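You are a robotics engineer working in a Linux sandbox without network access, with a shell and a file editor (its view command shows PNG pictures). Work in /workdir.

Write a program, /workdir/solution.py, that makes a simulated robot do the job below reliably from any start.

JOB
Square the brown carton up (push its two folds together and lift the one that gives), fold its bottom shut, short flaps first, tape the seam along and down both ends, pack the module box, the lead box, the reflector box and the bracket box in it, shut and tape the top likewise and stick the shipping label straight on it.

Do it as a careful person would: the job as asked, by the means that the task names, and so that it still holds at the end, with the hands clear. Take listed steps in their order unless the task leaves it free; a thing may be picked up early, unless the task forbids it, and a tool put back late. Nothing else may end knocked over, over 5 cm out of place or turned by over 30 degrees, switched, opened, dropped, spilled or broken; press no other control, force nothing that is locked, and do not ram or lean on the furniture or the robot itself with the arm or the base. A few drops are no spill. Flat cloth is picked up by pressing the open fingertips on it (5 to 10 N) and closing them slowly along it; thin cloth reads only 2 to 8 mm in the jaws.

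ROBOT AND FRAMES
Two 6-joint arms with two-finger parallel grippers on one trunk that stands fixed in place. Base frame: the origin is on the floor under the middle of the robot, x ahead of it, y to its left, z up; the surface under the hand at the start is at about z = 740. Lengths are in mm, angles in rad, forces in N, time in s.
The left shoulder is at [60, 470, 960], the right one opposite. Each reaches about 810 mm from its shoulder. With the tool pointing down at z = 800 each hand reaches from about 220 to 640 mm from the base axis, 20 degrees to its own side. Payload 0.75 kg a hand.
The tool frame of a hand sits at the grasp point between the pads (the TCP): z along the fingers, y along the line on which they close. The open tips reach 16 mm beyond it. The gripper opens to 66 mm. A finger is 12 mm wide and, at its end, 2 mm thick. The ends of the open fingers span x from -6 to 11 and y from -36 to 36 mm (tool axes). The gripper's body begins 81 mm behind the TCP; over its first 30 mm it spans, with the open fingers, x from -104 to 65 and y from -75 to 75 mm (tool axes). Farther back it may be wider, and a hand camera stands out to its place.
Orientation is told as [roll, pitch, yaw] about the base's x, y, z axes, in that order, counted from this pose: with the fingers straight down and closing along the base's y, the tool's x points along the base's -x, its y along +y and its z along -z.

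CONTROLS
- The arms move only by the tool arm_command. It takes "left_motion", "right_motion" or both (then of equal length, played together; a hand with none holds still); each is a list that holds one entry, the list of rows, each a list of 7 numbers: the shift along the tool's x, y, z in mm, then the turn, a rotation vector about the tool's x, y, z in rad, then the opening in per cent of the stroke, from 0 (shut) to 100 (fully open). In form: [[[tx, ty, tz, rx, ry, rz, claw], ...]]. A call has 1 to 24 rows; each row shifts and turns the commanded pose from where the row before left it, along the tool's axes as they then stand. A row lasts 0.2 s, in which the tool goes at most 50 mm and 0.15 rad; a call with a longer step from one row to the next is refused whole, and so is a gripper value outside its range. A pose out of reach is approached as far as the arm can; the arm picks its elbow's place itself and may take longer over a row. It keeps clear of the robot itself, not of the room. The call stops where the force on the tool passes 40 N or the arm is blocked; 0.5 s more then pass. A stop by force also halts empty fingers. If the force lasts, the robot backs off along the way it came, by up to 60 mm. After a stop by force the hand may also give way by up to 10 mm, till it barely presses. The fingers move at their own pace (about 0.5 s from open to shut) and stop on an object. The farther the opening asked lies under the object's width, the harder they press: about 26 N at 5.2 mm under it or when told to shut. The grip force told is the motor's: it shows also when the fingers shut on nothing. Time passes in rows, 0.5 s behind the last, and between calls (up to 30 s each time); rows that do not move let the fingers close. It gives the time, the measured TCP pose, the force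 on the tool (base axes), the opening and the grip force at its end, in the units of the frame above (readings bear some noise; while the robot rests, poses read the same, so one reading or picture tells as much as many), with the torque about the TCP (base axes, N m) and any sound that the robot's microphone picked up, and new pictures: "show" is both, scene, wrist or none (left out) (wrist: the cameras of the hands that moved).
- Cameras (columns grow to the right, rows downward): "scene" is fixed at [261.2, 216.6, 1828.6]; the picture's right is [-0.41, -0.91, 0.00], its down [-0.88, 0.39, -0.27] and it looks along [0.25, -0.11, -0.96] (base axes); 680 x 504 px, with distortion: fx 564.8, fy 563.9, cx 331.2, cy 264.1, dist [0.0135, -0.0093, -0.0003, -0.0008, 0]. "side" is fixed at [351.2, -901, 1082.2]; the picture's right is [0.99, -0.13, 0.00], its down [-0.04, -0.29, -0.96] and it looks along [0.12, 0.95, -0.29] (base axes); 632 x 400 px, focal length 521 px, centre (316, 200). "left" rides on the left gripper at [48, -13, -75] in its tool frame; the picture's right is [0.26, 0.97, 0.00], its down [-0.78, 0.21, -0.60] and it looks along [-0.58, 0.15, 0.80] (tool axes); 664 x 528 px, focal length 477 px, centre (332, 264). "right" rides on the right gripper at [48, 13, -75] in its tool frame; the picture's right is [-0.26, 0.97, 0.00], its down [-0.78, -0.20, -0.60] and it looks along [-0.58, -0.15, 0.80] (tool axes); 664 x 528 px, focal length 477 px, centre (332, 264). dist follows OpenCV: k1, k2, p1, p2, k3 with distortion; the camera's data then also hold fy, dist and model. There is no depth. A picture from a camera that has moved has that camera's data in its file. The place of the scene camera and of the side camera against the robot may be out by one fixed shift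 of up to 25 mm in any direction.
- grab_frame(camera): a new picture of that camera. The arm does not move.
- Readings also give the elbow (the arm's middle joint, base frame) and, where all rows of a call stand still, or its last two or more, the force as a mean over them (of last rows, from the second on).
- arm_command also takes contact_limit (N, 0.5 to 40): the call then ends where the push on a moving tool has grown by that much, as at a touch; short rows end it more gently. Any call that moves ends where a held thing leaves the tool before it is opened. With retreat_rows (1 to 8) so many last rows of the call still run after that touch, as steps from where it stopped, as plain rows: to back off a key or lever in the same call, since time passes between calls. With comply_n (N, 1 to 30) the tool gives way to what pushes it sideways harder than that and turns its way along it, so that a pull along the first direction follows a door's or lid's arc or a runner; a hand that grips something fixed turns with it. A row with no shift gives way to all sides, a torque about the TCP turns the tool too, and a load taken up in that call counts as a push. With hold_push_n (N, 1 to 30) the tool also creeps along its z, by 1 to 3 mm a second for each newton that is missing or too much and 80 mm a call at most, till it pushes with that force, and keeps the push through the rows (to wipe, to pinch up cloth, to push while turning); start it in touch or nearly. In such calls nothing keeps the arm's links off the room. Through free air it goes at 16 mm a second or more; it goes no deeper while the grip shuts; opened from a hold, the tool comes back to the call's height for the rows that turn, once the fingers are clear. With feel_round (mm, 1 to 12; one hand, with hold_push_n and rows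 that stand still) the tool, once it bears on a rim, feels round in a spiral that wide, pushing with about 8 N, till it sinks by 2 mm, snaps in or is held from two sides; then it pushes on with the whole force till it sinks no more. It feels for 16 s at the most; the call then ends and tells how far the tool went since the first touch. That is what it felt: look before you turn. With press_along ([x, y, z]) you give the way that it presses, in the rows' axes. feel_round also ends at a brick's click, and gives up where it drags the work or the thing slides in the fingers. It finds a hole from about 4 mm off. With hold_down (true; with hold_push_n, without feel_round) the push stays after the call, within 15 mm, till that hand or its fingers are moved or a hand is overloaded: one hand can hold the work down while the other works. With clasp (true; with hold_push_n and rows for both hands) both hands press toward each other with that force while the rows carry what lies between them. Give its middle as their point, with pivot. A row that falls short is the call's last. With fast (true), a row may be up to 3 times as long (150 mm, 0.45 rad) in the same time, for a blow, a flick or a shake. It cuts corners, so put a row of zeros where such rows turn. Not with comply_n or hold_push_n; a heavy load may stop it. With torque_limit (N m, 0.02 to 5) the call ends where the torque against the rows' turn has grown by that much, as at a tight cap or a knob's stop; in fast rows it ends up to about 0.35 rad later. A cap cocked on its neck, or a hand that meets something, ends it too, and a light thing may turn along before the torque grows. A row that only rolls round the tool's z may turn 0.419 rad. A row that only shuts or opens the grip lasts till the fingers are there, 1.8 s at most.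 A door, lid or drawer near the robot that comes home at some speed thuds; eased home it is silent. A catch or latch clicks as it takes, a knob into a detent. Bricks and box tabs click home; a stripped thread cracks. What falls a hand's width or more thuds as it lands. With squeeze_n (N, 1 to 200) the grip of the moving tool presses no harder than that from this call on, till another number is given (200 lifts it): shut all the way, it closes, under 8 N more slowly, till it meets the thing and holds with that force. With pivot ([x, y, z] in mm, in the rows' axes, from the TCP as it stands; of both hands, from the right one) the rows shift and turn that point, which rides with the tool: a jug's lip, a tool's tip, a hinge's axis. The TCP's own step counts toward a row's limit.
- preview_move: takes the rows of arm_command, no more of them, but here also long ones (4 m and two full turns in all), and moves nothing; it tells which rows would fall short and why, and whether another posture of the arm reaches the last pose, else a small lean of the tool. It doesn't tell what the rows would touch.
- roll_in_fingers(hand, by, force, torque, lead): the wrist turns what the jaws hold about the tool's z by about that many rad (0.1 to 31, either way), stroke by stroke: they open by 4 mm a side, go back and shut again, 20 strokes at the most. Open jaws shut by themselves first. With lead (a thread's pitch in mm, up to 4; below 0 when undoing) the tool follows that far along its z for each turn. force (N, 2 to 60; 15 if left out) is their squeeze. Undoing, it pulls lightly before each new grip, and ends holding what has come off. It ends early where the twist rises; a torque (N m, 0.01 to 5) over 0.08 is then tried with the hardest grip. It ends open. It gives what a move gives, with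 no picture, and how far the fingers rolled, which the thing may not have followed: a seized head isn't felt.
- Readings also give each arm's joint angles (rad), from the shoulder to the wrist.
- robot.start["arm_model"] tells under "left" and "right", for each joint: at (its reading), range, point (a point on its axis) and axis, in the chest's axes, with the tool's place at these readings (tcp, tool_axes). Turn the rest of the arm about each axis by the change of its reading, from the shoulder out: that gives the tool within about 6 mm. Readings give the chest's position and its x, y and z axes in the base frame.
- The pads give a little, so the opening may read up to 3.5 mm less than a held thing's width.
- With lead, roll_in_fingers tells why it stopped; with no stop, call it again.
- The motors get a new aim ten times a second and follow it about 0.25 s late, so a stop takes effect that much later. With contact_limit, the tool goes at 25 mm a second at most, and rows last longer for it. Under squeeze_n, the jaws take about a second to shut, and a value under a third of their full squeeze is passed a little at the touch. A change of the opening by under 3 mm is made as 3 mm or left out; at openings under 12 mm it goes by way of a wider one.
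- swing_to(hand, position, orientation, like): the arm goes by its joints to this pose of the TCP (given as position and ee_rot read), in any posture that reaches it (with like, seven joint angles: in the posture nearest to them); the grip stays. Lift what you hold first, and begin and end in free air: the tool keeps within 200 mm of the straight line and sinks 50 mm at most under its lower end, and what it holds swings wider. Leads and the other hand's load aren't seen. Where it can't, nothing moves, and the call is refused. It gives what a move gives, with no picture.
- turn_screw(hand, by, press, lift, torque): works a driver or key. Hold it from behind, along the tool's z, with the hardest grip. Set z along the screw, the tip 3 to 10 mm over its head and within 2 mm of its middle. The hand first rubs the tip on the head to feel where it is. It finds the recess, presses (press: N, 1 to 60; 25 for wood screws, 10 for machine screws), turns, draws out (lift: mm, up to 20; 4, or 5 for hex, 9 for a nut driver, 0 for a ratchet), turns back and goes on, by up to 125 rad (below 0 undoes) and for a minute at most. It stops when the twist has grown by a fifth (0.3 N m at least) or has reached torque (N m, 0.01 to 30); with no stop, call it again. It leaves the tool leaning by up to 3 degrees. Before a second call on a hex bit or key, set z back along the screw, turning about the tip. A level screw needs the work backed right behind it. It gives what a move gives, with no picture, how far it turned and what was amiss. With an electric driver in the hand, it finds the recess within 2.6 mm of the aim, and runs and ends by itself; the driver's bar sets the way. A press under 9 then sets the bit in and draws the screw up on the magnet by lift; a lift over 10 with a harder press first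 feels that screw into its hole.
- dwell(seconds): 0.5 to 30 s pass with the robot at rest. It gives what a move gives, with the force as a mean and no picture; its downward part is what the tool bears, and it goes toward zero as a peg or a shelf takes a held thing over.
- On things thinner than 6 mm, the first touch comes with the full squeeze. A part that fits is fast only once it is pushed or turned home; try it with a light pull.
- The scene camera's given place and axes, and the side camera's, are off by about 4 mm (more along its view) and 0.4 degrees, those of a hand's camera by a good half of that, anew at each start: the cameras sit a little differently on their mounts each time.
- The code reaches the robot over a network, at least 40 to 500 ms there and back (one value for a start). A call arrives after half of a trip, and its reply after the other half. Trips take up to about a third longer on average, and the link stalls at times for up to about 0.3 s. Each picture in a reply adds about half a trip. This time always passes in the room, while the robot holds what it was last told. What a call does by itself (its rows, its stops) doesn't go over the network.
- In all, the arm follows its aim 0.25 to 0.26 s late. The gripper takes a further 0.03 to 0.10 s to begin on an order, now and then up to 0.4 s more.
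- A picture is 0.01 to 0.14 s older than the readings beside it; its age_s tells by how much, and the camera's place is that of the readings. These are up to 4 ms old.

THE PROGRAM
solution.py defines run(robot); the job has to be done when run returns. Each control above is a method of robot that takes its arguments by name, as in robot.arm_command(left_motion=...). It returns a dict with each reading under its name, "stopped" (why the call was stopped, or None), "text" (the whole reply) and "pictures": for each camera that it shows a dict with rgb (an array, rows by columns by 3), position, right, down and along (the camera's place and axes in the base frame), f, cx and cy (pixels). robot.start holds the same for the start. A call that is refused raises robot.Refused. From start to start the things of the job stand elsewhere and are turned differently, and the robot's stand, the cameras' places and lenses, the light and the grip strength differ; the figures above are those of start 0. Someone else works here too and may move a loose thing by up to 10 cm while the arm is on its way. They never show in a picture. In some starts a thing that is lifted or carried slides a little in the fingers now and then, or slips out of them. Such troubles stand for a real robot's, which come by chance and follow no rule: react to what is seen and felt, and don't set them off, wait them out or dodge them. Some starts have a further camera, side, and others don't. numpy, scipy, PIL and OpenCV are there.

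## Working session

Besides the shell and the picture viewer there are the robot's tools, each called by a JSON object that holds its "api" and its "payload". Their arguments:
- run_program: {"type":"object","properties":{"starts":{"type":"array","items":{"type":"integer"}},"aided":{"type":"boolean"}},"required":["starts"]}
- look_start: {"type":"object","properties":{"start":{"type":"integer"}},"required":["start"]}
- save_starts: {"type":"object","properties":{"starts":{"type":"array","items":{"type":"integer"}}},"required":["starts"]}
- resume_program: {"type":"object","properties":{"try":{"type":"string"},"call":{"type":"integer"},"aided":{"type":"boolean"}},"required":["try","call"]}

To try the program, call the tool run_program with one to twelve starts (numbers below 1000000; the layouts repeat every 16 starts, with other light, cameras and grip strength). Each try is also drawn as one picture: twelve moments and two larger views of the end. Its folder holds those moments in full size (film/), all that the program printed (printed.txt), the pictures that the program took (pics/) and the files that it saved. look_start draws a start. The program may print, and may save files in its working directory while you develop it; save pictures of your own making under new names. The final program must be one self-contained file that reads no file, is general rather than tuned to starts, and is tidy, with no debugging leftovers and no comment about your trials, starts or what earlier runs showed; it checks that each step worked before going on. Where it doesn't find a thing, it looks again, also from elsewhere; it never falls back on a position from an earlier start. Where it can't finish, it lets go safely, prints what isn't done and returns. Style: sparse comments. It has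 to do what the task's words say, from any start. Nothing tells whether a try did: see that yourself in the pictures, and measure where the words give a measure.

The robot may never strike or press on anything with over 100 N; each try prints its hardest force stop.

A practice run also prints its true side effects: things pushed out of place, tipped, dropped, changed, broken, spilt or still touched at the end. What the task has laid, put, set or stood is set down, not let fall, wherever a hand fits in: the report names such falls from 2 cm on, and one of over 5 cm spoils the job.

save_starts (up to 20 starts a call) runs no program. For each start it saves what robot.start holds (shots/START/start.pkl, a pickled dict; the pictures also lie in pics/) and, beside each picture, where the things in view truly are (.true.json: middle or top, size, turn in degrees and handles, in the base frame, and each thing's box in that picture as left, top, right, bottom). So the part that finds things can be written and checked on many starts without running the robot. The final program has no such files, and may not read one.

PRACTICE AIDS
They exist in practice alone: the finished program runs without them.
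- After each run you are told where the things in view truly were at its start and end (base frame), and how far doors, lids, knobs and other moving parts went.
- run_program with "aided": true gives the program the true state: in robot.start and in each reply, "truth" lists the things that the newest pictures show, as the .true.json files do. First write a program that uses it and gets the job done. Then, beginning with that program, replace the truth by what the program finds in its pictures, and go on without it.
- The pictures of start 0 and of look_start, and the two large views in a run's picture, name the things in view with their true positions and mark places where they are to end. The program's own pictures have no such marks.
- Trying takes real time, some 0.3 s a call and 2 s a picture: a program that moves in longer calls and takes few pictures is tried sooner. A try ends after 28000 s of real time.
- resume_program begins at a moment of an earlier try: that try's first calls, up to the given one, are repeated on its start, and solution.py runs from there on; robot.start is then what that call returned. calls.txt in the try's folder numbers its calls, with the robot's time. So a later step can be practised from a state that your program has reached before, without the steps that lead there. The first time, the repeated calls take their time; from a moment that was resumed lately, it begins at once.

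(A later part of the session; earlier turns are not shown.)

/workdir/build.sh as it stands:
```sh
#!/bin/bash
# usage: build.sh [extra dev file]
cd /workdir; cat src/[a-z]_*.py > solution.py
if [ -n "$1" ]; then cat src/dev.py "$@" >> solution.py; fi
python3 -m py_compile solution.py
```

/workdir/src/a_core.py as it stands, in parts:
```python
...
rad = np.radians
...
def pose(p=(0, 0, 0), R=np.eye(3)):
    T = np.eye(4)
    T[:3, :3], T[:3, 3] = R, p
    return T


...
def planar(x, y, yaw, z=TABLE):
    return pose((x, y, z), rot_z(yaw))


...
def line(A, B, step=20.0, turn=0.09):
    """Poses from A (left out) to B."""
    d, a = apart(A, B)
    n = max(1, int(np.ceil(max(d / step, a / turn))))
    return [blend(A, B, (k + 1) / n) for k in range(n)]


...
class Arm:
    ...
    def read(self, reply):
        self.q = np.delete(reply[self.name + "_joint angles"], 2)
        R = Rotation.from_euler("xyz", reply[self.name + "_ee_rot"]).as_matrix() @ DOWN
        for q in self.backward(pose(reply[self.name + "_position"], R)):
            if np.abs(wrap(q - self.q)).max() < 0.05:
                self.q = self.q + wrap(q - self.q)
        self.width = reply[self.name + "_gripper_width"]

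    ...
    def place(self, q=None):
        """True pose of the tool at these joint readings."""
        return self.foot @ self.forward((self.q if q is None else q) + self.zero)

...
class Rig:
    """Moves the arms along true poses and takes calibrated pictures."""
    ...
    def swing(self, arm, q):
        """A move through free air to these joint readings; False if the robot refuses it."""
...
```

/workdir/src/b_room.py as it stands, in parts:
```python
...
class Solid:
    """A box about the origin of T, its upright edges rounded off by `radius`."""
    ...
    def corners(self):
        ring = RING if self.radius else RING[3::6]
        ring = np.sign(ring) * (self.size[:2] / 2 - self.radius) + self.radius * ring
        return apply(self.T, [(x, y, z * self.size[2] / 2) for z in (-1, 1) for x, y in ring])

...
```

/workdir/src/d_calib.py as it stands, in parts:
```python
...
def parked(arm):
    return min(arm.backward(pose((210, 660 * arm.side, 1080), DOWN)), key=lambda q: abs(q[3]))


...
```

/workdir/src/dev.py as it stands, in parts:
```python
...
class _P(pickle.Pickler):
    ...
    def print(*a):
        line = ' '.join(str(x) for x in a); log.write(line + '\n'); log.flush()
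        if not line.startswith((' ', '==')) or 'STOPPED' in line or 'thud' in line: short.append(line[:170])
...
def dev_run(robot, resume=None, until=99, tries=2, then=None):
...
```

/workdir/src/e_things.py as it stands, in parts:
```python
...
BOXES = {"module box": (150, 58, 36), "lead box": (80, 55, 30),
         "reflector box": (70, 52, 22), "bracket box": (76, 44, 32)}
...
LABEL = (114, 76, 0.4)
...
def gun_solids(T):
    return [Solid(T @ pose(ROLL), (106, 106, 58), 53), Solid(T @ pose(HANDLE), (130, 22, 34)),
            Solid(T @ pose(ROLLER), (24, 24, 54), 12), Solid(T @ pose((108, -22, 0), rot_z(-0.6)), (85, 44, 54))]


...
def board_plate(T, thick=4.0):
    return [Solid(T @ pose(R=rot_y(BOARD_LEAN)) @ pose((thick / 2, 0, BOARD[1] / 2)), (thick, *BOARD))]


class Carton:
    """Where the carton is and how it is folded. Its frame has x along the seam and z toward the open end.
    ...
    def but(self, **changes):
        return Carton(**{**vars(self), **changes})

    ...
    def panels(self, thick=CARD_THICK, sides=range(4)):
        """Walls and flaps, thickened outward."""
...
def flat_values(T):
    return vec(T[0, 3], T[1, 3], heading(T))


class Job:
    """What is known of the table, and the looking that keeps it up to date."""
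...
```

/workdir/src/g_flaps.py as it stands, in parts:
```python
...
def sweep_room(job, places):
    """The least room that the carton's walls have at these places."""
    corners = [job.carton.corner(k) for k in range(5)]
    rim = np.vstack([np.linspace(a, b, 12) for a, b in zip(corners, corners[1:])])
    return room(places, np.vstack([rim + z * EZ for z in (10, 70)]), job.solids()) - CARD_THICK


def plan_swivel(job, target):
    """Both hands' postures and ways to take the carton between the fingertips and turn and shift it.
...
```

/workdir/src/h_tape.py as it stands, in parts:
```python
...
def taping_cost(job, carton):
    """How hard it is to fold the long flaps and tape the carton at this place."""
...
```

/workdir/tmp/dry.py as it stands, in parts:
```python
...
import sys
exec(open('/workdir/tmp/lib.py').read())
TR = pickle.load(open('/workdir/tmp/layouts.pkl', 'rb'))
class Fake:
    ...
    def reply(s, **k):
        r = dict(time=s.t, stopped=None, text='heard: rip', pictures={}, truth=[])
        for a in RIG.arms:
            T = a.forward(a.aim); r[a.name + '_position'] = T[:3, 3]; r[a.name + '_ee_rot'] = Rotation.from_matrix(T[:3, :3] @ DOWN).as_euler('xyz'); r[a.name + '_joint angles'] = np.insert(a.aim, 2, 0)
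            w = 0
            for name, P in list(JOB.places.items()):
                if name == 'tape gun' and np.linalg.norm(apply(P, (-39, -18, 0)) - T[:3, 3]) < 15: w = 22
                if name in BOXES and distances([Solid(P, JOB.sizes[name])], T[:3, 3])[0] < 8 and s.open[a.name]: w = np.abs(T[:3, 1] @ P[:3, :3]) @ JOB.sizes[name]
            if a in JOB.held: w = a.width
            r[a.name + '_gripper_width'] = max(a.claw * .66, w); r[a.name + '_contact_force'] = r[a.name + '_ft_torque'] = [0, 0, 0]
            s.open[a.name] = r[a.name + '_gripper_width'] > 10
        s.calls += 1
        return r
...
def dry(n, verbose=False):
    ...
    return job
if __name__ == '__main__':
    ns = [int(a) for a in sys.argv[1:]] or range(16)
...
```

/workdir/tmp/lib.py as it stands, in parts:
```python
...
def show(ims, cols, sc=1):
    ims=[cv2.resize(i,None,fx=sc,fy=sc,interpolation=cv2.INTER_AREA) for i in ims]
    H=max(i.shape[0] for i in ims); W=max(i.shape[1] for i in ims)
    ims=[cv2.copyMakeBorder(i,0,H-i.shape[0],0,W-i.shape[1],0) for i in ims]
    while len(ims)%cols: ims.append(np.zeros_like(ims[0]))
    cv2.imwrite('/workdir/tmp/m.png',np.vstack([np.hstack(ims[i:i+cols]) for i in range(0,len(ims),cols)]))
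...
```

```bash
cd /workdir; cat > tmp/plan.py <<'E'
exec(open('/workdir/tmp/lib.py').read())
TR = pickle.load(open('/workdir/tmp/layouts.pkl', 'rb'))
def px(p): return (int(330 - p[1]*0.5), int(430 - p[0]*0.5))
def poly(im, solid, col, fill=True):
    h=cv2.convexHull(np.int32([px(p) for p in solid.corners()]))
    (cv2.fillConvexPoly(im,h,col) if fill else cv2.polylines(im,[h],True,col,1))
def draw(L, n, extra=()):
    im=np.full((370,660,3),255,np.uint8)
    cv2.line(im,px((L['edge'],700)),px((L['edge'],-700)),(0,0,0),1)
    poly(im,board_plate(planar(*L['board']))[0],(200,200,200))
    c=Carton(planar(*L['carton']),angle=2.0,lying=True)
    for s in c.panels(): poly(im,s,(120,170,210))
    cv2.circle(im,px(c.place[:3,3]),3,(0,0,0),-1)
    for k,T in L['places'].items():
        if k=='tape gun':
            for s in gun_solids(T): poly(im,s,(0,0,200))
        elif k=='label': poly(im,Solid(T@pose((36,0,0)),(112,124,75)),(60,60,60)); poly(im,Solid(T,LABEL),(0,160,0),False)
        else: poly(im,Solid(T,BOXES[k]),dict(m=(0,140,255),l=(0,220,220),r=(60,60,255),b=(255,80,0))[k[0]])
    for s in extra: poly(im,s,(0,150,0),False)
    cv2.line(im,px((468,700)),px((468,-700)),(200,200,255),1); cv2.line(im,px((100,0)),px((900,0)),(200,200,255),1)
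    cv2.putText(im,str(n),(5,25),0,0.8,(0,0,0),2); return im
if __name__=='__main__': show([draw(TR[n],n) for n in range(16)],4,0.72)
E
python3 tmp/plan.py
```

```text
(no output)
```

View /workdir/tmp/m.png

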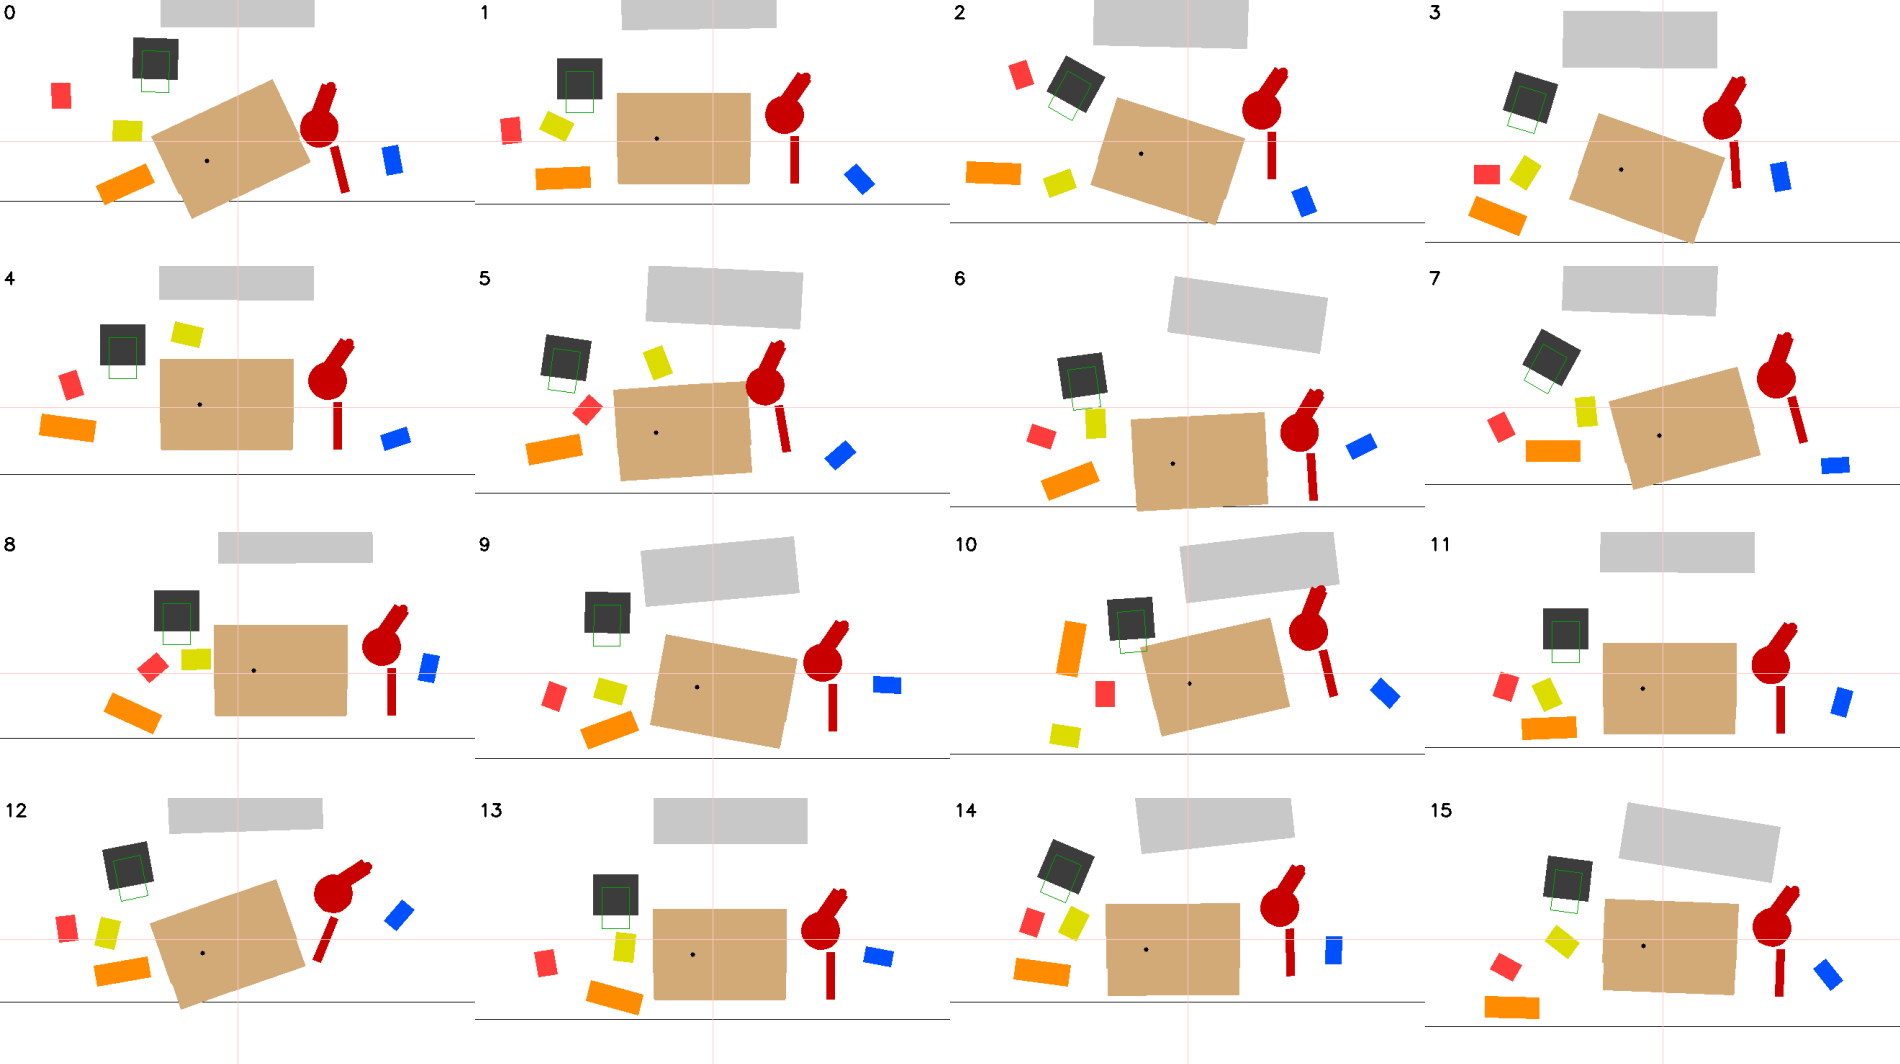

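```bash
cd /workdir; cat > tmp/t.py <<'E'
exec(open('/workdir/tmp/dry.py').read().split("if __name__")[0])
def setup(n):
    global RIG, JOB
    robot = Fake(n % 16); RIG = Rig(robot); JOB = job = Job(RIG); L = TR[n]
    job.edge, job.board, job.carton = L['edge'], planar(*L['board']), Carton(planar(*L['carton']), angle=2.0, lying=True)
    job.places = {k: v.copy() for k, v in L['places'].items()}; job.feeder = job.places['label']
    for a in RIG.arms: RIG.swing(a, parked(a))
    return job
def ok(f,*a):
    try: f(*a); return True
    except Failed: return False
job=setup(1); job.places={}; job.feeder=None
print('empty table: P pin L lift S stand')
for yaw in (-20,-10,0,10,20):
  print('yaw',yaw)
  for x in (410,430,450,470,490,510):
    print(x, '  '.join(f"{y}:"+''.join(c if ok(f,*a) else '.' for c,f,a in (('P',plan_pin,(job,F)),('L',plan_lift,(job,F)),('S',plan_stand,(job,job.carton.but(place=F,angle=46))))) for y in (-90,-40,10,60,110,160,210) for F in [planar(x,y,rad(yaw))]))
E
time python3 tmp/t.py
```

```text
empty table: P pin L lift S stand
yaw -20
410 -90:...  -40:...  10:...  60:...  110:...  160:..S  210:..S
430 -90:.L.  -40:.L.  10:.L.  60:.LS  110:..S  160:..S  210:..S
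450 -90:PL.  -40:PL.  10:PL.  60:PLS  110:PLS  160:PLS  210:P.S
470 -90:PL.  -40:PL.  10:PL.  60:PLS  110:PLS  160:PLS  210:P.S
490 -90:PL.  -40:PL.  10:PL.  60:PL.  110:PLS  160:PLS  210:P.S
510 -90:PL.  -40:PL.  10:PL.  60:PL.  110:PLS  160:PLS  210:P.S
yaw -10
410 -90:.L.  -40:.L.  10:.L.  60:.L.  110:.L.  160:.L.  210:.L.
430 -90:.L.  -40:.L.  10:.L.  60:.LS  110:.L.  160:.L.  210:.L.
450 -90:.L.  -40:.L.  10:.L.  60:.LS  110:.LS  160:.L.  210:.LS
470 -90:PL.  -40:PL.  10:PL.  60:PL.  110:PLS  160:PLS  210:PLS
490 -90:PL.  -40:PL.  10:PL.  60:PL.  110:PL.  160:PL.  210:PLS
510 -90:PL.  -40:PL.  10:PL.  60:PL.  110:PL.  160:PLS  210:P.S
yaw 0
410 -90:.L.  -40:.L.  10:.L.  60:.L.  110:.L.  160:.L.  210:.L.
430 -90:.L.  -40:.L.  10:.L.  60:.L.  110:.L.  160:.L.  210:.L.
450 -90:.L.  -40:.L.  10:.LS  60:.LS  110:.LS  160:.LS  210:.LS
470 -90:PL.  -40:PL.  10:PL.  60:PLS  110:PLS  160:PLS  210:PLS
490 -90:.L.  -40:PL.  10:PL.  60:PLS  110:PLS  160:PLS  210:PLS
510 -90:.L.  -40:PL.  10:PL.  60:PL.  110:PLS  160:PLS  210:PLS
yaw 10
410 -90:.L.  -40:.L.  10:.L.  60:.L.  110:.L.  160:.L.  210:.L.
430 -90:.L.  -40:.L.  10:.LS  60:.LS  110:.LS  160:.LS  210:.LS
450 -90:.L.  -40:.LS  10:.LS  60:.LS  110:.LS  160:.LS  210:.LS
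470 -90:.L.  -40:PL.  10:PLS  60:PLS  110:PLS  160:PLS  210:PLS
490 -90:.L.  -40:PL.  10:PLS  60:PLS  110:PLS  160:PLS  210:PLS
510 -90:.L.  -40:.L.  10:PL.  60:PLS  110:PLS  160:PLS  210:PLS
yaw 20
410 -90:.L.  -40:.L.  10:.LS  60:.LS  110:.LS  160:.LS  210:.LS
430 -90:.L.  -40:.LS  10:.LS  60:.LS  110:.LS  160:.LS  210:.LS
450 -90:.L.  -40:.LS  10:PLS  60:PLS  110:PLS  160:PLS  210:PLS
470 -90:.L.  -40:.L.  10:PLS  60:PLS  110:PLS  160:PLS  210:PLS
490 -90:.L.  -40:.L.  10:PLS  60:PLS  110:PLS  160:PLS  210:PLS
510 -90:.L.  -40:.L.  10:.LS  60:PLS  110:PLS  160:PLS  210:PLS
real	0m9.489s
user	0m9.623s
sys	0m0.048s
```

```bash
cd /workdir; (time python3 tmp/dry.py 1 2 4 6 7 9 > tmp/d1.txt 2>&1 &) ; time python3 tmp/dry.py 11 12 13 14 15 > tmp/d2.txt 2>&1; sleep 20; cat tmp/d1.txt tmp/d2.txt; cat src/j_label.py | head -150
```

```text
1 ok 530 calls [379. -10.] az -28 103 th 90 short 88 long 90 {'mod': array([ 0., 44.]), 'lea': array([  0., -36.]), 'ref': array([  0., -30.]), 'bra': array([  0., -30.])}
2 ok 544 calls [381. -10.] az -28 103 th 90 short 88 long 90 {'mod': array([ 0., 44.]), 'lea': array([  0., -36.]), 'ref': array([  0., -30.]), 'bra': array([  0., -30.])}
   (draw near) lead box
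4 FAILED 12 pack ('lead box',) the left hand finds no way to get there ['pack:162', 'pick:132', 'draw_near:41', 'draw_near:122', 'choose:130', 'rate:125', 'check:20'] [403.  38.] az -10 103 th 90 short 0 long -50
6 FAILED 6 fold_long_flaps () the seam is too far for the tape gun ['fold_long_flaps:100', 'arrange:205', 'cheapest:147', 'cheapest:140', 'plan:187', '<lambda>:100', 'taping_cost:110', 'plan_track:55', 'check:20'] [400.  30.] az 69 177 th 90 short 88 long 0
7 FAILED 6 fold_long_flaps () the seam is too far for the tape gun ['fold_long_flaps:100', 'arrange:205', 'cheapest:147', 'cheapest:140', 'plan:187', '<lambda>:100', 'taping_cost:110', 'plan_track:55', 'check:20'] [400.  -0.] az 69 177 th 90 short 88 long 0
9 ok 550 calls [381. -10.] az -28 103 th 90 short 88 long 90 {'mod': array([ 0., 44.]), 'lea': array([  0., -36.]), 'ref': array([  0., -30.]), 'bra': array([  0., -30.])}
11 ok 552 calls [383. -10.] az -28 103 th 90 short 88 long 90 {'mod': array([ 0., 44.]), 'lea': array([  0., -36.]), 'ref': array([  0., -30.]), 'bra': array([  0., -30.])}
12 ok 543 calls [379. -10.] az -28 103 th 90 short 88 long 90 {'mod': array([ 0., 44.]), 'lea': array([  0., -36.]), 'ref': array([  0., -30.]), 'bra': array([  0., -30.])}
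13 ok 567 calls [381. -10.] az -28 103 th 90 short 88 long 90 {'mod': array([ 0., 44.]), 'lea': array([  0., -36.]), 'ref': array([  0., -30.]), 'bra': array([  0., -30.])}
14 ok 544 calls [379. -10.] az -28 103 th 90 short 88 long 90 {'mod': array([ 0., 44.]), 'lea': array([  0., -36.]), 'ref': array([  0., -30.]), 'bra': array([  0., -30.])}
15 ok 546 calls [381. -10.] az -28 103 th 90 short 88 long 90 {'mod': array([ 0., 44.]), 'lea': array([  0., -36.]), 'ref': array([  0., -30.]), 'bra': array([  0., -30.])}


# ---------------------------------------------------------------- the label

LABEL_END = LABEL[0] / 2
PINCH = vec(13 - LABEL_END, 0, 0)
DROOP = rad(11)
DABS = [(s, 0) for s in (30, 49, 12, -5, -22, -37, -51)] + [(s * way, 27 * way) for way in (1, -1) for s in range(-50, 51, 20)]


def pinching(up, tilt):
    return lower_finger(0, 90 - tilt, up, 0)[0]


def plan_peel(job):
    """The left hand's way onto the label's free end and off the feeder with it."""
    label, options = job.places["label"], []
    for up in (1, -1):
        for turn in (0, 20, -20):
            for tilt in (14, 20, 26):
                spots = [((-45, 0, 12), tilt), ((-25, 0, 0), tilt), ((0, 0, 0), tilt), ((0, 0, 12), tilt + 4),
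                         ((4, 0, 40), 32), ((-10, 0, 100), 32)]
                poses = [label @ tip_at(PINCH + d, rot_z(rad(turn)) @ pinching(up, t)) for d, t in spots]
                options.append((tilt / 20 + abs(turn) / 10, poses, (poses, label @ pose(PINCH, rot_y(rad(tilt) + DROOP)) @ pose(-PINCH))))
    return choose(job.rig.left, options, np.vstack([BODY, finger_points(26)]), job.solids("label") + [job.carton.bulk(), TOP], 12)


def laying(spot, hold):
    """The left hand's way down with the label: the far end touches first and the hand swings about it."""
    first = spot @ pose((LABEL_END, 0, 0), rot_y(rad(26) + DROOP)) @ pose((-LABEL_END, 0, 0)) @ hold
    reach = LABEL_END - PINCH[0] - 2
    arc = [spot[:3, :3] @ (reach * vec(-np.cos(a), 0, np.sin(a))) for a in np.linspace(rad(26) + DROOP, rad(4), 12)]
    return [shifted(first, 40 * EZ)] + [shifted(first, point - arc[0]) for point in arc]


def plan_press(job, spot, solids=()):
    options = []
    for azimuth in (130, 100, 160, 70):
        for tilt in (25, 35):
            for roll in (0, 180):
                R = stance(azimuth, tilt, roll)
                poses = [spot @ touch(vec(*point, 0), EZ, R) for point in DABS]
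                poses.insert(0, shifted(poses[0], 50 * EZ))
                if not solids or room(poses[:2], SHUT_HAND, solids) > 18:
                    options.append((tilt / 40, poses, poses))
    return rate(job.rig.right, options, SHUT_HAND, job.solids("label"))


def plan_label(job, carton, hold):
    """On which half of the top the label goes, and both hands' ways there."""
    def plan(spot):
        way = laying(spot, hold)
        beside = Solid(carton.top() @ pose((0, 0, -55)), (2 * END, WIDTH + 6, 106))
        cost, _, posture = rate(job.rig.left, [(0, way + [shifted(way[-1], spot[:3, :3] @ (-50, 0, 30))], None)],
                                BODY, job.solids("label") + [beside, TOP], 15)
        more, *pressing = plan_press(job, spot, hand_solids(way[-1], 12))
        return cost + more, (cost + more, spot, posture, pressing)

    top = carton.facing_away().top()
    return cheapest(plan, [(0, top @ pose((0, y, 0), rot_z(yaw))) for y in (31, -31) for yaw in (0, np.pi)])


def peel_label(job):
    rig, arm = job.rig, job.rig.left
    (poses, held), _ = plan_peel(job)
    hold = inv(held) @ poses[2]
    arrange(job, lambda carton: plan_label(job, carton, hold)[0] / 2, (-40, -55, -25, -70))
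    (poses, held), posture = plan_peel(job)
    job.go(arm, posture, 26)
    job.glance()
    rig.move(arm, poses[1], step=8)
    rig.settle(arm, within=1.0)
    rig.move(arm, poses[2], step=5)
    rig.grip(arm, 0)
    rig.move(arm, *poses[3:], step=4, turn=0.04)
    job.take_up(arm, "label", inv(held) @ poses[2])
    job.loose.remove("label")


def sight_label(job, T):
    """The label's pose near T, shifted and turned in its own plane, or None."""
    view = job.rig.look()
    hands = [solid for arm in job.rig.arms for solid in arm_solids(arm)]
    hidden = view.shade(hands + board_plate(job.board))
    fit, share, x = best_fit(view, blobs(view.pale() & ~hidden, 300)[0], hidden,
                             lambda v: [Solid(T @ planar(*v, 0), LABEL)], [np.zeros(3)], (8, 8, 0.2))
    return T @ planar(*x, 0) if fit > 0.8 and share > 0.45 else None


def lay_label(job):
    rig = job.rig
    left, right = rig.arms
    hold = job.held[left][1]
    _, spot, posture, (pressing, press_posture) = plan_label(job, job.carton, hold)
    job.go(left, posture)
    rig.settle(left)
    job.glance()
    seen = sight_label(job, left.place() @ inv(hold))
    if seen is None:
        job.let_go(left)
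        job.loose.append("label")
        raise Failed("the label is not in the fingers")
    way = laying(spot, inv(seen) @ left.place())
    rig.move(left, *way[:2], step=6)
    rig.play({left: way[2:]})
    job.let_go(left)
    job.label = spot
    job.go(right, press_posture, 0)
    rig.move(right, shifted(pressing[1], 8 * EZ), step=12)
    rig.move(right, pressing[1], step=3)
    right.load = [(10 * EZ, TIP)]
    rig.play({right: [pressing[1]] * 2})
    lower = way[-1][:3, 1] * np.sign(way[-1][2, 1])
    rig.play({left: [shifted(way[-1], lower * opening / 2) for opening in (4, 8, 12, 12, 12)]}, {left: [12] * 5})
    rig.move(left, shifted(left.goal(), spot[:3, :3] @ (-22, 0, 1)), step=3)
    rig.move(left, shifted(left.goal(), spot[:3, :3] @ (-30, 0, 30)), step=8)
    lift_off(rig, right)


def press_label(job):
    rig, arm = job.rig, job.rig.right
    _, poses, posture = plan_press(job, job.label)
    job.go(arm, posture, 0)
    rig.move(arm, shifted(poses[1], 8 * EZ), step=12)
    dab = [(7, 0), (3, 0), (0, 9), (0, 9), (1, 0), (7, 0)]
    rig.play({arm: [shifted(T, up * EZ) for T in poses[1:] for up, _ in dab]},
             loads={arm: [[(push * EZ, TIP)] for _ in DABS for _, push in dab]})
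    lift_off(rig, arm)


def stick_label(job):
    left = job.rig.left
    job.survey(wanted=["label"] * ("label" in job.loose))
    if "label" in job.loose:
        peel_label(job)
    if left in job.held:
        lay_label(job)
    job.park(left)
    press_label(job)
    job.survey()
    top = job.carton.top()
    spots = [top @ pose((0, y, 0)) for y in (31, -31)]
    seen = [inv(top) @ T for T in (sight_label(job, spot) for spot in spots) if T is not None]
    check(seen and abs(wrap(heading(seen[0]), np.pi)) < rad(5), "the label does not lie straight on the carton")
real	1m7.127s
user	1m5.835s
sys	0m0.628s

real	1m11.138s
user	1m10.278s
sys	0m0.439s
```

```bash
cd /workdir; cat > tmp/t.py <<'E'
import sys; __name__='x'
exec(open('/workdir/tmp/dry.py').read())
import collections
for n in (6,7):
    job=dry(n)
    why=collections.Counter()
    for az in (-28,-36,-44):
        for x in (363,381,399,417):
            for y in (-82,-34,14):
                place=planar(x,y,rad(az))
                if sweep_room(job,[place])<8: why['room']+=1; continue
                try: taping_cost(job,job.carton.but(place=place))
                except Failed as e: why[traceback.extract_tb(e.__traceback__)[2].name+str(e)]+=1; continue
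                try: plan_swivel(job,place); why['ok']+=1
                except Failed as e: why['swivel '+str(e)]+=1
    print(why)
E
python3 tmp/t.py; cat src/d_calib.py | sed -n 1,60p; cat src/dev.py
```

```text
6 FAILED 6 fold_long_flaps () the seam is too far for the tape gun ['fold_long_flaps:100', 'arrange:205', 'cheapest:147', 'cheapest:140', 'plan:187', '<lambda>:100', 'taping_cost:110', 'plan_track:55', 'check:20'] [400.  30.] az 69 177 th 90 short 88 long 0
Counter({'plan_gunthe right hand finds no way to get there': 31, 'plan_trackthe seam is too far for the tape gun': 5})
7 FAILED 6 fold_long_flaps () the seam is too far for the tape gun ['fold_long_flaps:100', 'arrange:205', 'cheapest:147', 'cheapest:140', 'plan:187', '<lambda>:100', 'taping_cost:110', 'plan_track:55', 'check:20'] [400.  -0.] az 69 177 th 90 short 88 long 0
Counter({'plan_gunthe right hand finds no way to get there': 31, 'plan_trackthe seam is too far for the tape gun': 5})


# ---------------------------------------------------------------- calibration on the flat carton

LENGTH, WIDTH, HEIGHT, FLAP = 220.0, 150.0, 101.0, 76.0
RIM_X = HEIGHT / 2 + FLAP
CARD = vec(170, 140, 103)
RIM, CREASE = 0, 1


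def flat_outline():
    """Rims and creases of the flat carton, from the middle of the wall that it lies on."""
    segments = []
    for s in (1, -1):
        for a, b, kind in [((126.5, -250, 11.5), (126.5, -50, 11.5), RIM), ((126.5, -30, 3), (126.5, 100, 3), RIM),
                           ((120, 107.3, 5), (58, 107.3, 5), RIM), ((58, -257, 11.5), (120, -257, 11.5), RIM),
                           ((42, 110, 6), (8, 110, 6), RIM), ((8, -260.4, 11.5), (42, -260.4, 11.5), RIM),
                           ((56, -40, 11), (116, -40, 11), CREASE), ((8, -40, 11), (40, -40, 11), CREASE),
                           ((50.5, -250, 12), (50.5, -50, 12), CREASE), ((47, -30, 11), (47, 100, 7), CREASE)]:
            a, b = vec(*a) * (s, 1, 1), vec(*b) * (s, 1, 1)
            segments.append((a, b, kind) if s > 0 else (b, a, kind))
    return outline(segments, 14)


FLAT = flat_outline()
FLAT_MIDDLE = vec(0, -75, 8)


def match_flat(view, frame, reaches):
    """Fits the camera to the flat carton at `frame`. Gives the matched points and how well they fit."""
    P, D, kinds = apply(frame, FLAT[0]), FLAT[1] @ frame[:3, :3].T, FLAT[2]
    warmth, brightness, hidden = view.warmth(), view.brightness(), np.float32(view.fingers())
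    blur = np.clip(2.2 * view.focal[0] / np.linalg.norm(view.T[:3, 3] - frame[:3, 3]), 1.5, 3)

    def score(profile):
        rim = gaussian_filter1d(profile(warmth), 1.5, axis=1, order=1) / 0.02
        crease = gaussian_filter1d(profile(brightness), blur, axis=1, order=2) / 0.0008
        return np.where(kinds[:, None] == RIM, rim, crease)

    x = np.zeros(6)
    for reach in reaches:
        ok, found, n = search(view, nudged(view.T, x), P, D, reach, score, hidden)
        ok &= (kinds == RIM) | (reach < 20)
        if ok.sum() < 20:
            return None
        fit = least_squares(lambda v: np.r_[((view.project(P[ok], nudged(view.T, v)) - found[ok]) * n[ok]).sum(1),
                                            v[:3] / (30 if reach < 20 else 8), v[3:] * 10],
                            x, loss="soft_l1", f_scale=max(1, reach / 10))
        x = fit.x
    good = np.abs(fit.fun[:-6]) < 1.5
    if good.sum() < 70 or good.mean() < 0.75:
        return None
    return FLAT[0][ok][good], found[ok][good], n[ok][good]


def spot_flat(view):
    """The flat carton's frame, roughly, from the scene camera."""
    cell = 4.0
    xs, ys = np.arange(60, 860, cell), np.arange(-560, 560, cell)
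    rgb = view.flatten(pose((0, 0, TABLE + 8)), xs, ys)


# ---- development harness
import os, pickle, time, json, traceback
np.set_printoptions(precision=1, suppress=True, linewidth=200)
class Counted:
    def __init__(self, robot):
        self._r = robot; self.n = 0; self.start = robot.start; self.Refused = robot.Refused; self.last = robot.start; self.truth = {}
    def __getattr__(self, name):
        f = getattr(self._r, name)
        def g(**k):
            try: r = f(**k)
            except self.Refused as e:
                print(f'   #{self.n} {name} REFUSED', str(e)[:140]); raise
            self.n += 1
            if 'time' in r: self.last = r
            extra = [l for l in r.get('text', '').split('\n') if l and not l.startswith(('time', 'left_', 'right_', 'chest', 'picture')) and 'joints allow' not in l and 'stops so far' not in l]
            if r.get('stopped'): extra.append('STOPPED ' + str(r['stopped']))
            if extra and name != 'grab_frame': print(f'   #{self.n} {name}:', ' | '.join(extra)[:200])
            if r.get('pictures'):
                self.truth = {t['name'].replace('brown carton ', ''): t for t in r.get('truth', [])}
            return r
        return g
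class _P(pickle.Pickler):
    def persistent_id(self, o):
        if isinstance(o, type) and globals().get(o.__name__) is o and o.__module__ == Counted.__module__: return 'cls:' + o.__name__
        if isinstance(o, Counted): return 'robot'
def checkpoint(job, name):
    robot = job.rig.robot
    _P(open(f'ck_{name}.pkl', 'wb')).dump((robot.n, job))
    print(f'== ck_{name}: call {robot.n} t {robot.last["time"]:.0f} cpu {time.process_time():.0f}')
def restore(robot, path):
    class U(pickle.Unpickler):
        def persistent_load(self, k): return robot if k == 'robot' else globals()[k[4:]]
    n, job = U(open('/workdir/runs/' + path, 'rb')).load()
    if robot is not None: robot.n = n
    if isinstance(job, Job):
        for k, v in vars(Job(job.rig)).items(): vars(job).setdefault(k, v)
    return job
def keep(name, obj): _P(open(name + '.pkl', 'wb')).dump((0, obj))
def report(arm, tag=''):
    r = RIG.robot.last; P = arm.place(); G = arm.goal()
    print(f'{tag} [{RIG.robot.n}] {arm.name} at', P[:3, 3], 'err', P[:3, 3] - G[:3, 3], 'F', r[arm.name + '_contact_force'], 'w', arm.width)
def snap(*cams):
    tr = {}
    for c in cams or ('scene', 'side'):
        try: RIG.call('grab_frame', camera=c); tr.update(RIG.robot.truth)
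        except RIG.robot.Refused: pass
    RIG.robot.truth = tr
def true_carton(T=None):
    T = T or RIG.robot.truth
    th = [t['now'] if 'back' not in k else 180 - t['now'] for k, t in T.items() if k.endswith('wall')]
    a = rad(th[0]) if th else np.pi / 2
    c, s = np.cos(a), np.sin(a)
    walls = dict(front=vec(0, 75 * c, -75 * s - 1.7), back=vec(0, -75 * c, 75 * s + 1.7), left=vec(0, 110 + 1.7 * s, 1.7 * c), right=vec(0, -110 - 1.7 * s, -1.7 * c))
    P, Q = [], []
    for k, t in T.items():
        w = k.split()
        if k == 'brown carton': P.append(walls['front']); Q.append(t['centre'])
        elif w[-1] == 'wall': P.append(walls[w[0]]); Q.append(t['centre'])
        elif w[-1] == 'flap': P.append(walls[w[0]] + EX * (50.5 if w[0] in ('front', 'back') else 46.5) * (1 if w[1] == 'top' else -1)); Q.append(t['pivot'])
    if len(P) < 3: return None, None
    P, Q = np.array(P), np.array(Q)
    R = Rotation.align_vectors(Q - Q.mean(0), P - P.mean(0))[0].as_matrix()
    return pose(Q.mean(0) - R @ P.mean(0), R), np.degrees(a)
def truth_line():
    T = RIG.robot.truth
    if not T: return ''
    C, th = true_carton()
    fl = ' '.join(f"{''.join(w[0] for w in k.split()[:2])}={t['now']:.0f}" for k, t in sorted(T.items()) if k.endswith('flap') and abs(t['now']) > 2)
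    if C is None: return ' | true ' + fl + str([(t['centre'], t['yaw'], t['tilt']) for k, t in T.items() if k == 'brown carton'])
    return f" | true {C[:3, 3].round()} az {wrap(azimuth_of(C[:3, 1]), 180):.0f} axis {(100 * C[:3, 0]).round().astype(int)} th {th:.0f} " + fl
def state(tag='', cams=('scene', 'side')):
    if cams: snap(*cams)
    print(f'{tag} [{RIG.robot.n}]' + truth_line())
def _told(c):
    return f"{c.place[:2, 3].round()} az {np.degrees(heading(c.place)):.0f} {'lying' if c.lying else round(c.level)} th {c.angle:.0f} short {c.short:.0f} long {c.long:.0f}"
_survey, _glance = Job.survey, Job.glance
def survey(job, *a, **k):
    before = dict(job.places)
    _survey(job, *a, **k)
    moved = [f'{n} {flat_values(T) * (1, 1, 57.3)}' for n, T in job.places.items() if n not in before or apart(before[n], T)[0] > 8]
    print(f'  survey [{job.rig.robot.n}]', _told(job.carton) + truth_line(), *moved)
def glance(job):
    _glance(job); print(f'  glance [{job.rig.robot.n}]' + truth_line())
Job.survey, Job.glance = survey, glance
FLAT_STEPS = [step for _, steps in STEPS for step in steps]
def quiet_run(robot, **k):
    import builtins, io
    global print
    log = open('log.txt', 'w'); short = []
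    def print(*a):
        line = ' '.join(str(x) for x in a); log.write(line + '\n'); log.flush()
        if not line.startswith((' ', '==')) or 'STOPPED' in line or 'thud' in line: short.append(line[:170])
    dev_run(robot, **k)
    builtins.print('\n'.join(short[:4] + short[4:][-5:]))
def dev_run(robot, resume=None, until=99, tries=2, then=None):
    global RIG
    robot = Counted(robot)
    job = restore(robot, resume) if resume else Job(Rig(robot))
    RIG = job.rig
    first = int(resume.split('ck_')[1][:2]) + 1 if resume else 0
    try:
        for k, step in list(enumerate(FLAT_STEPS))[first:until + 1]:
            attempt(job, *step, tries=tries)
            checkpoint(job, f'{k:02d}_{step[0].__name__}')
        if then: then(job)
        if until >= len(FLAT_STEPS): stand_back(job)
    except Exception as e:
        print('GAVE UP', repr(e), [f'{f.name}:{f.lineno}' for f in traceback.extract_tb(e.__traceback__)][2:])
        checkpoint(job, 'failed'); state('end')
    return job
```

```bash
cd /workdir; cat > tmp/r.py <<'E'
def run(robot):
    job = dev_run(robot, until=1, tries=2)
    print('GUN', flat_values(job.places['tape gun']) * (1, 1, 57.3) if 'tape gun' in job.places else None)
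E
./build.sh tmp/r.py
```

```text
(no output)
```

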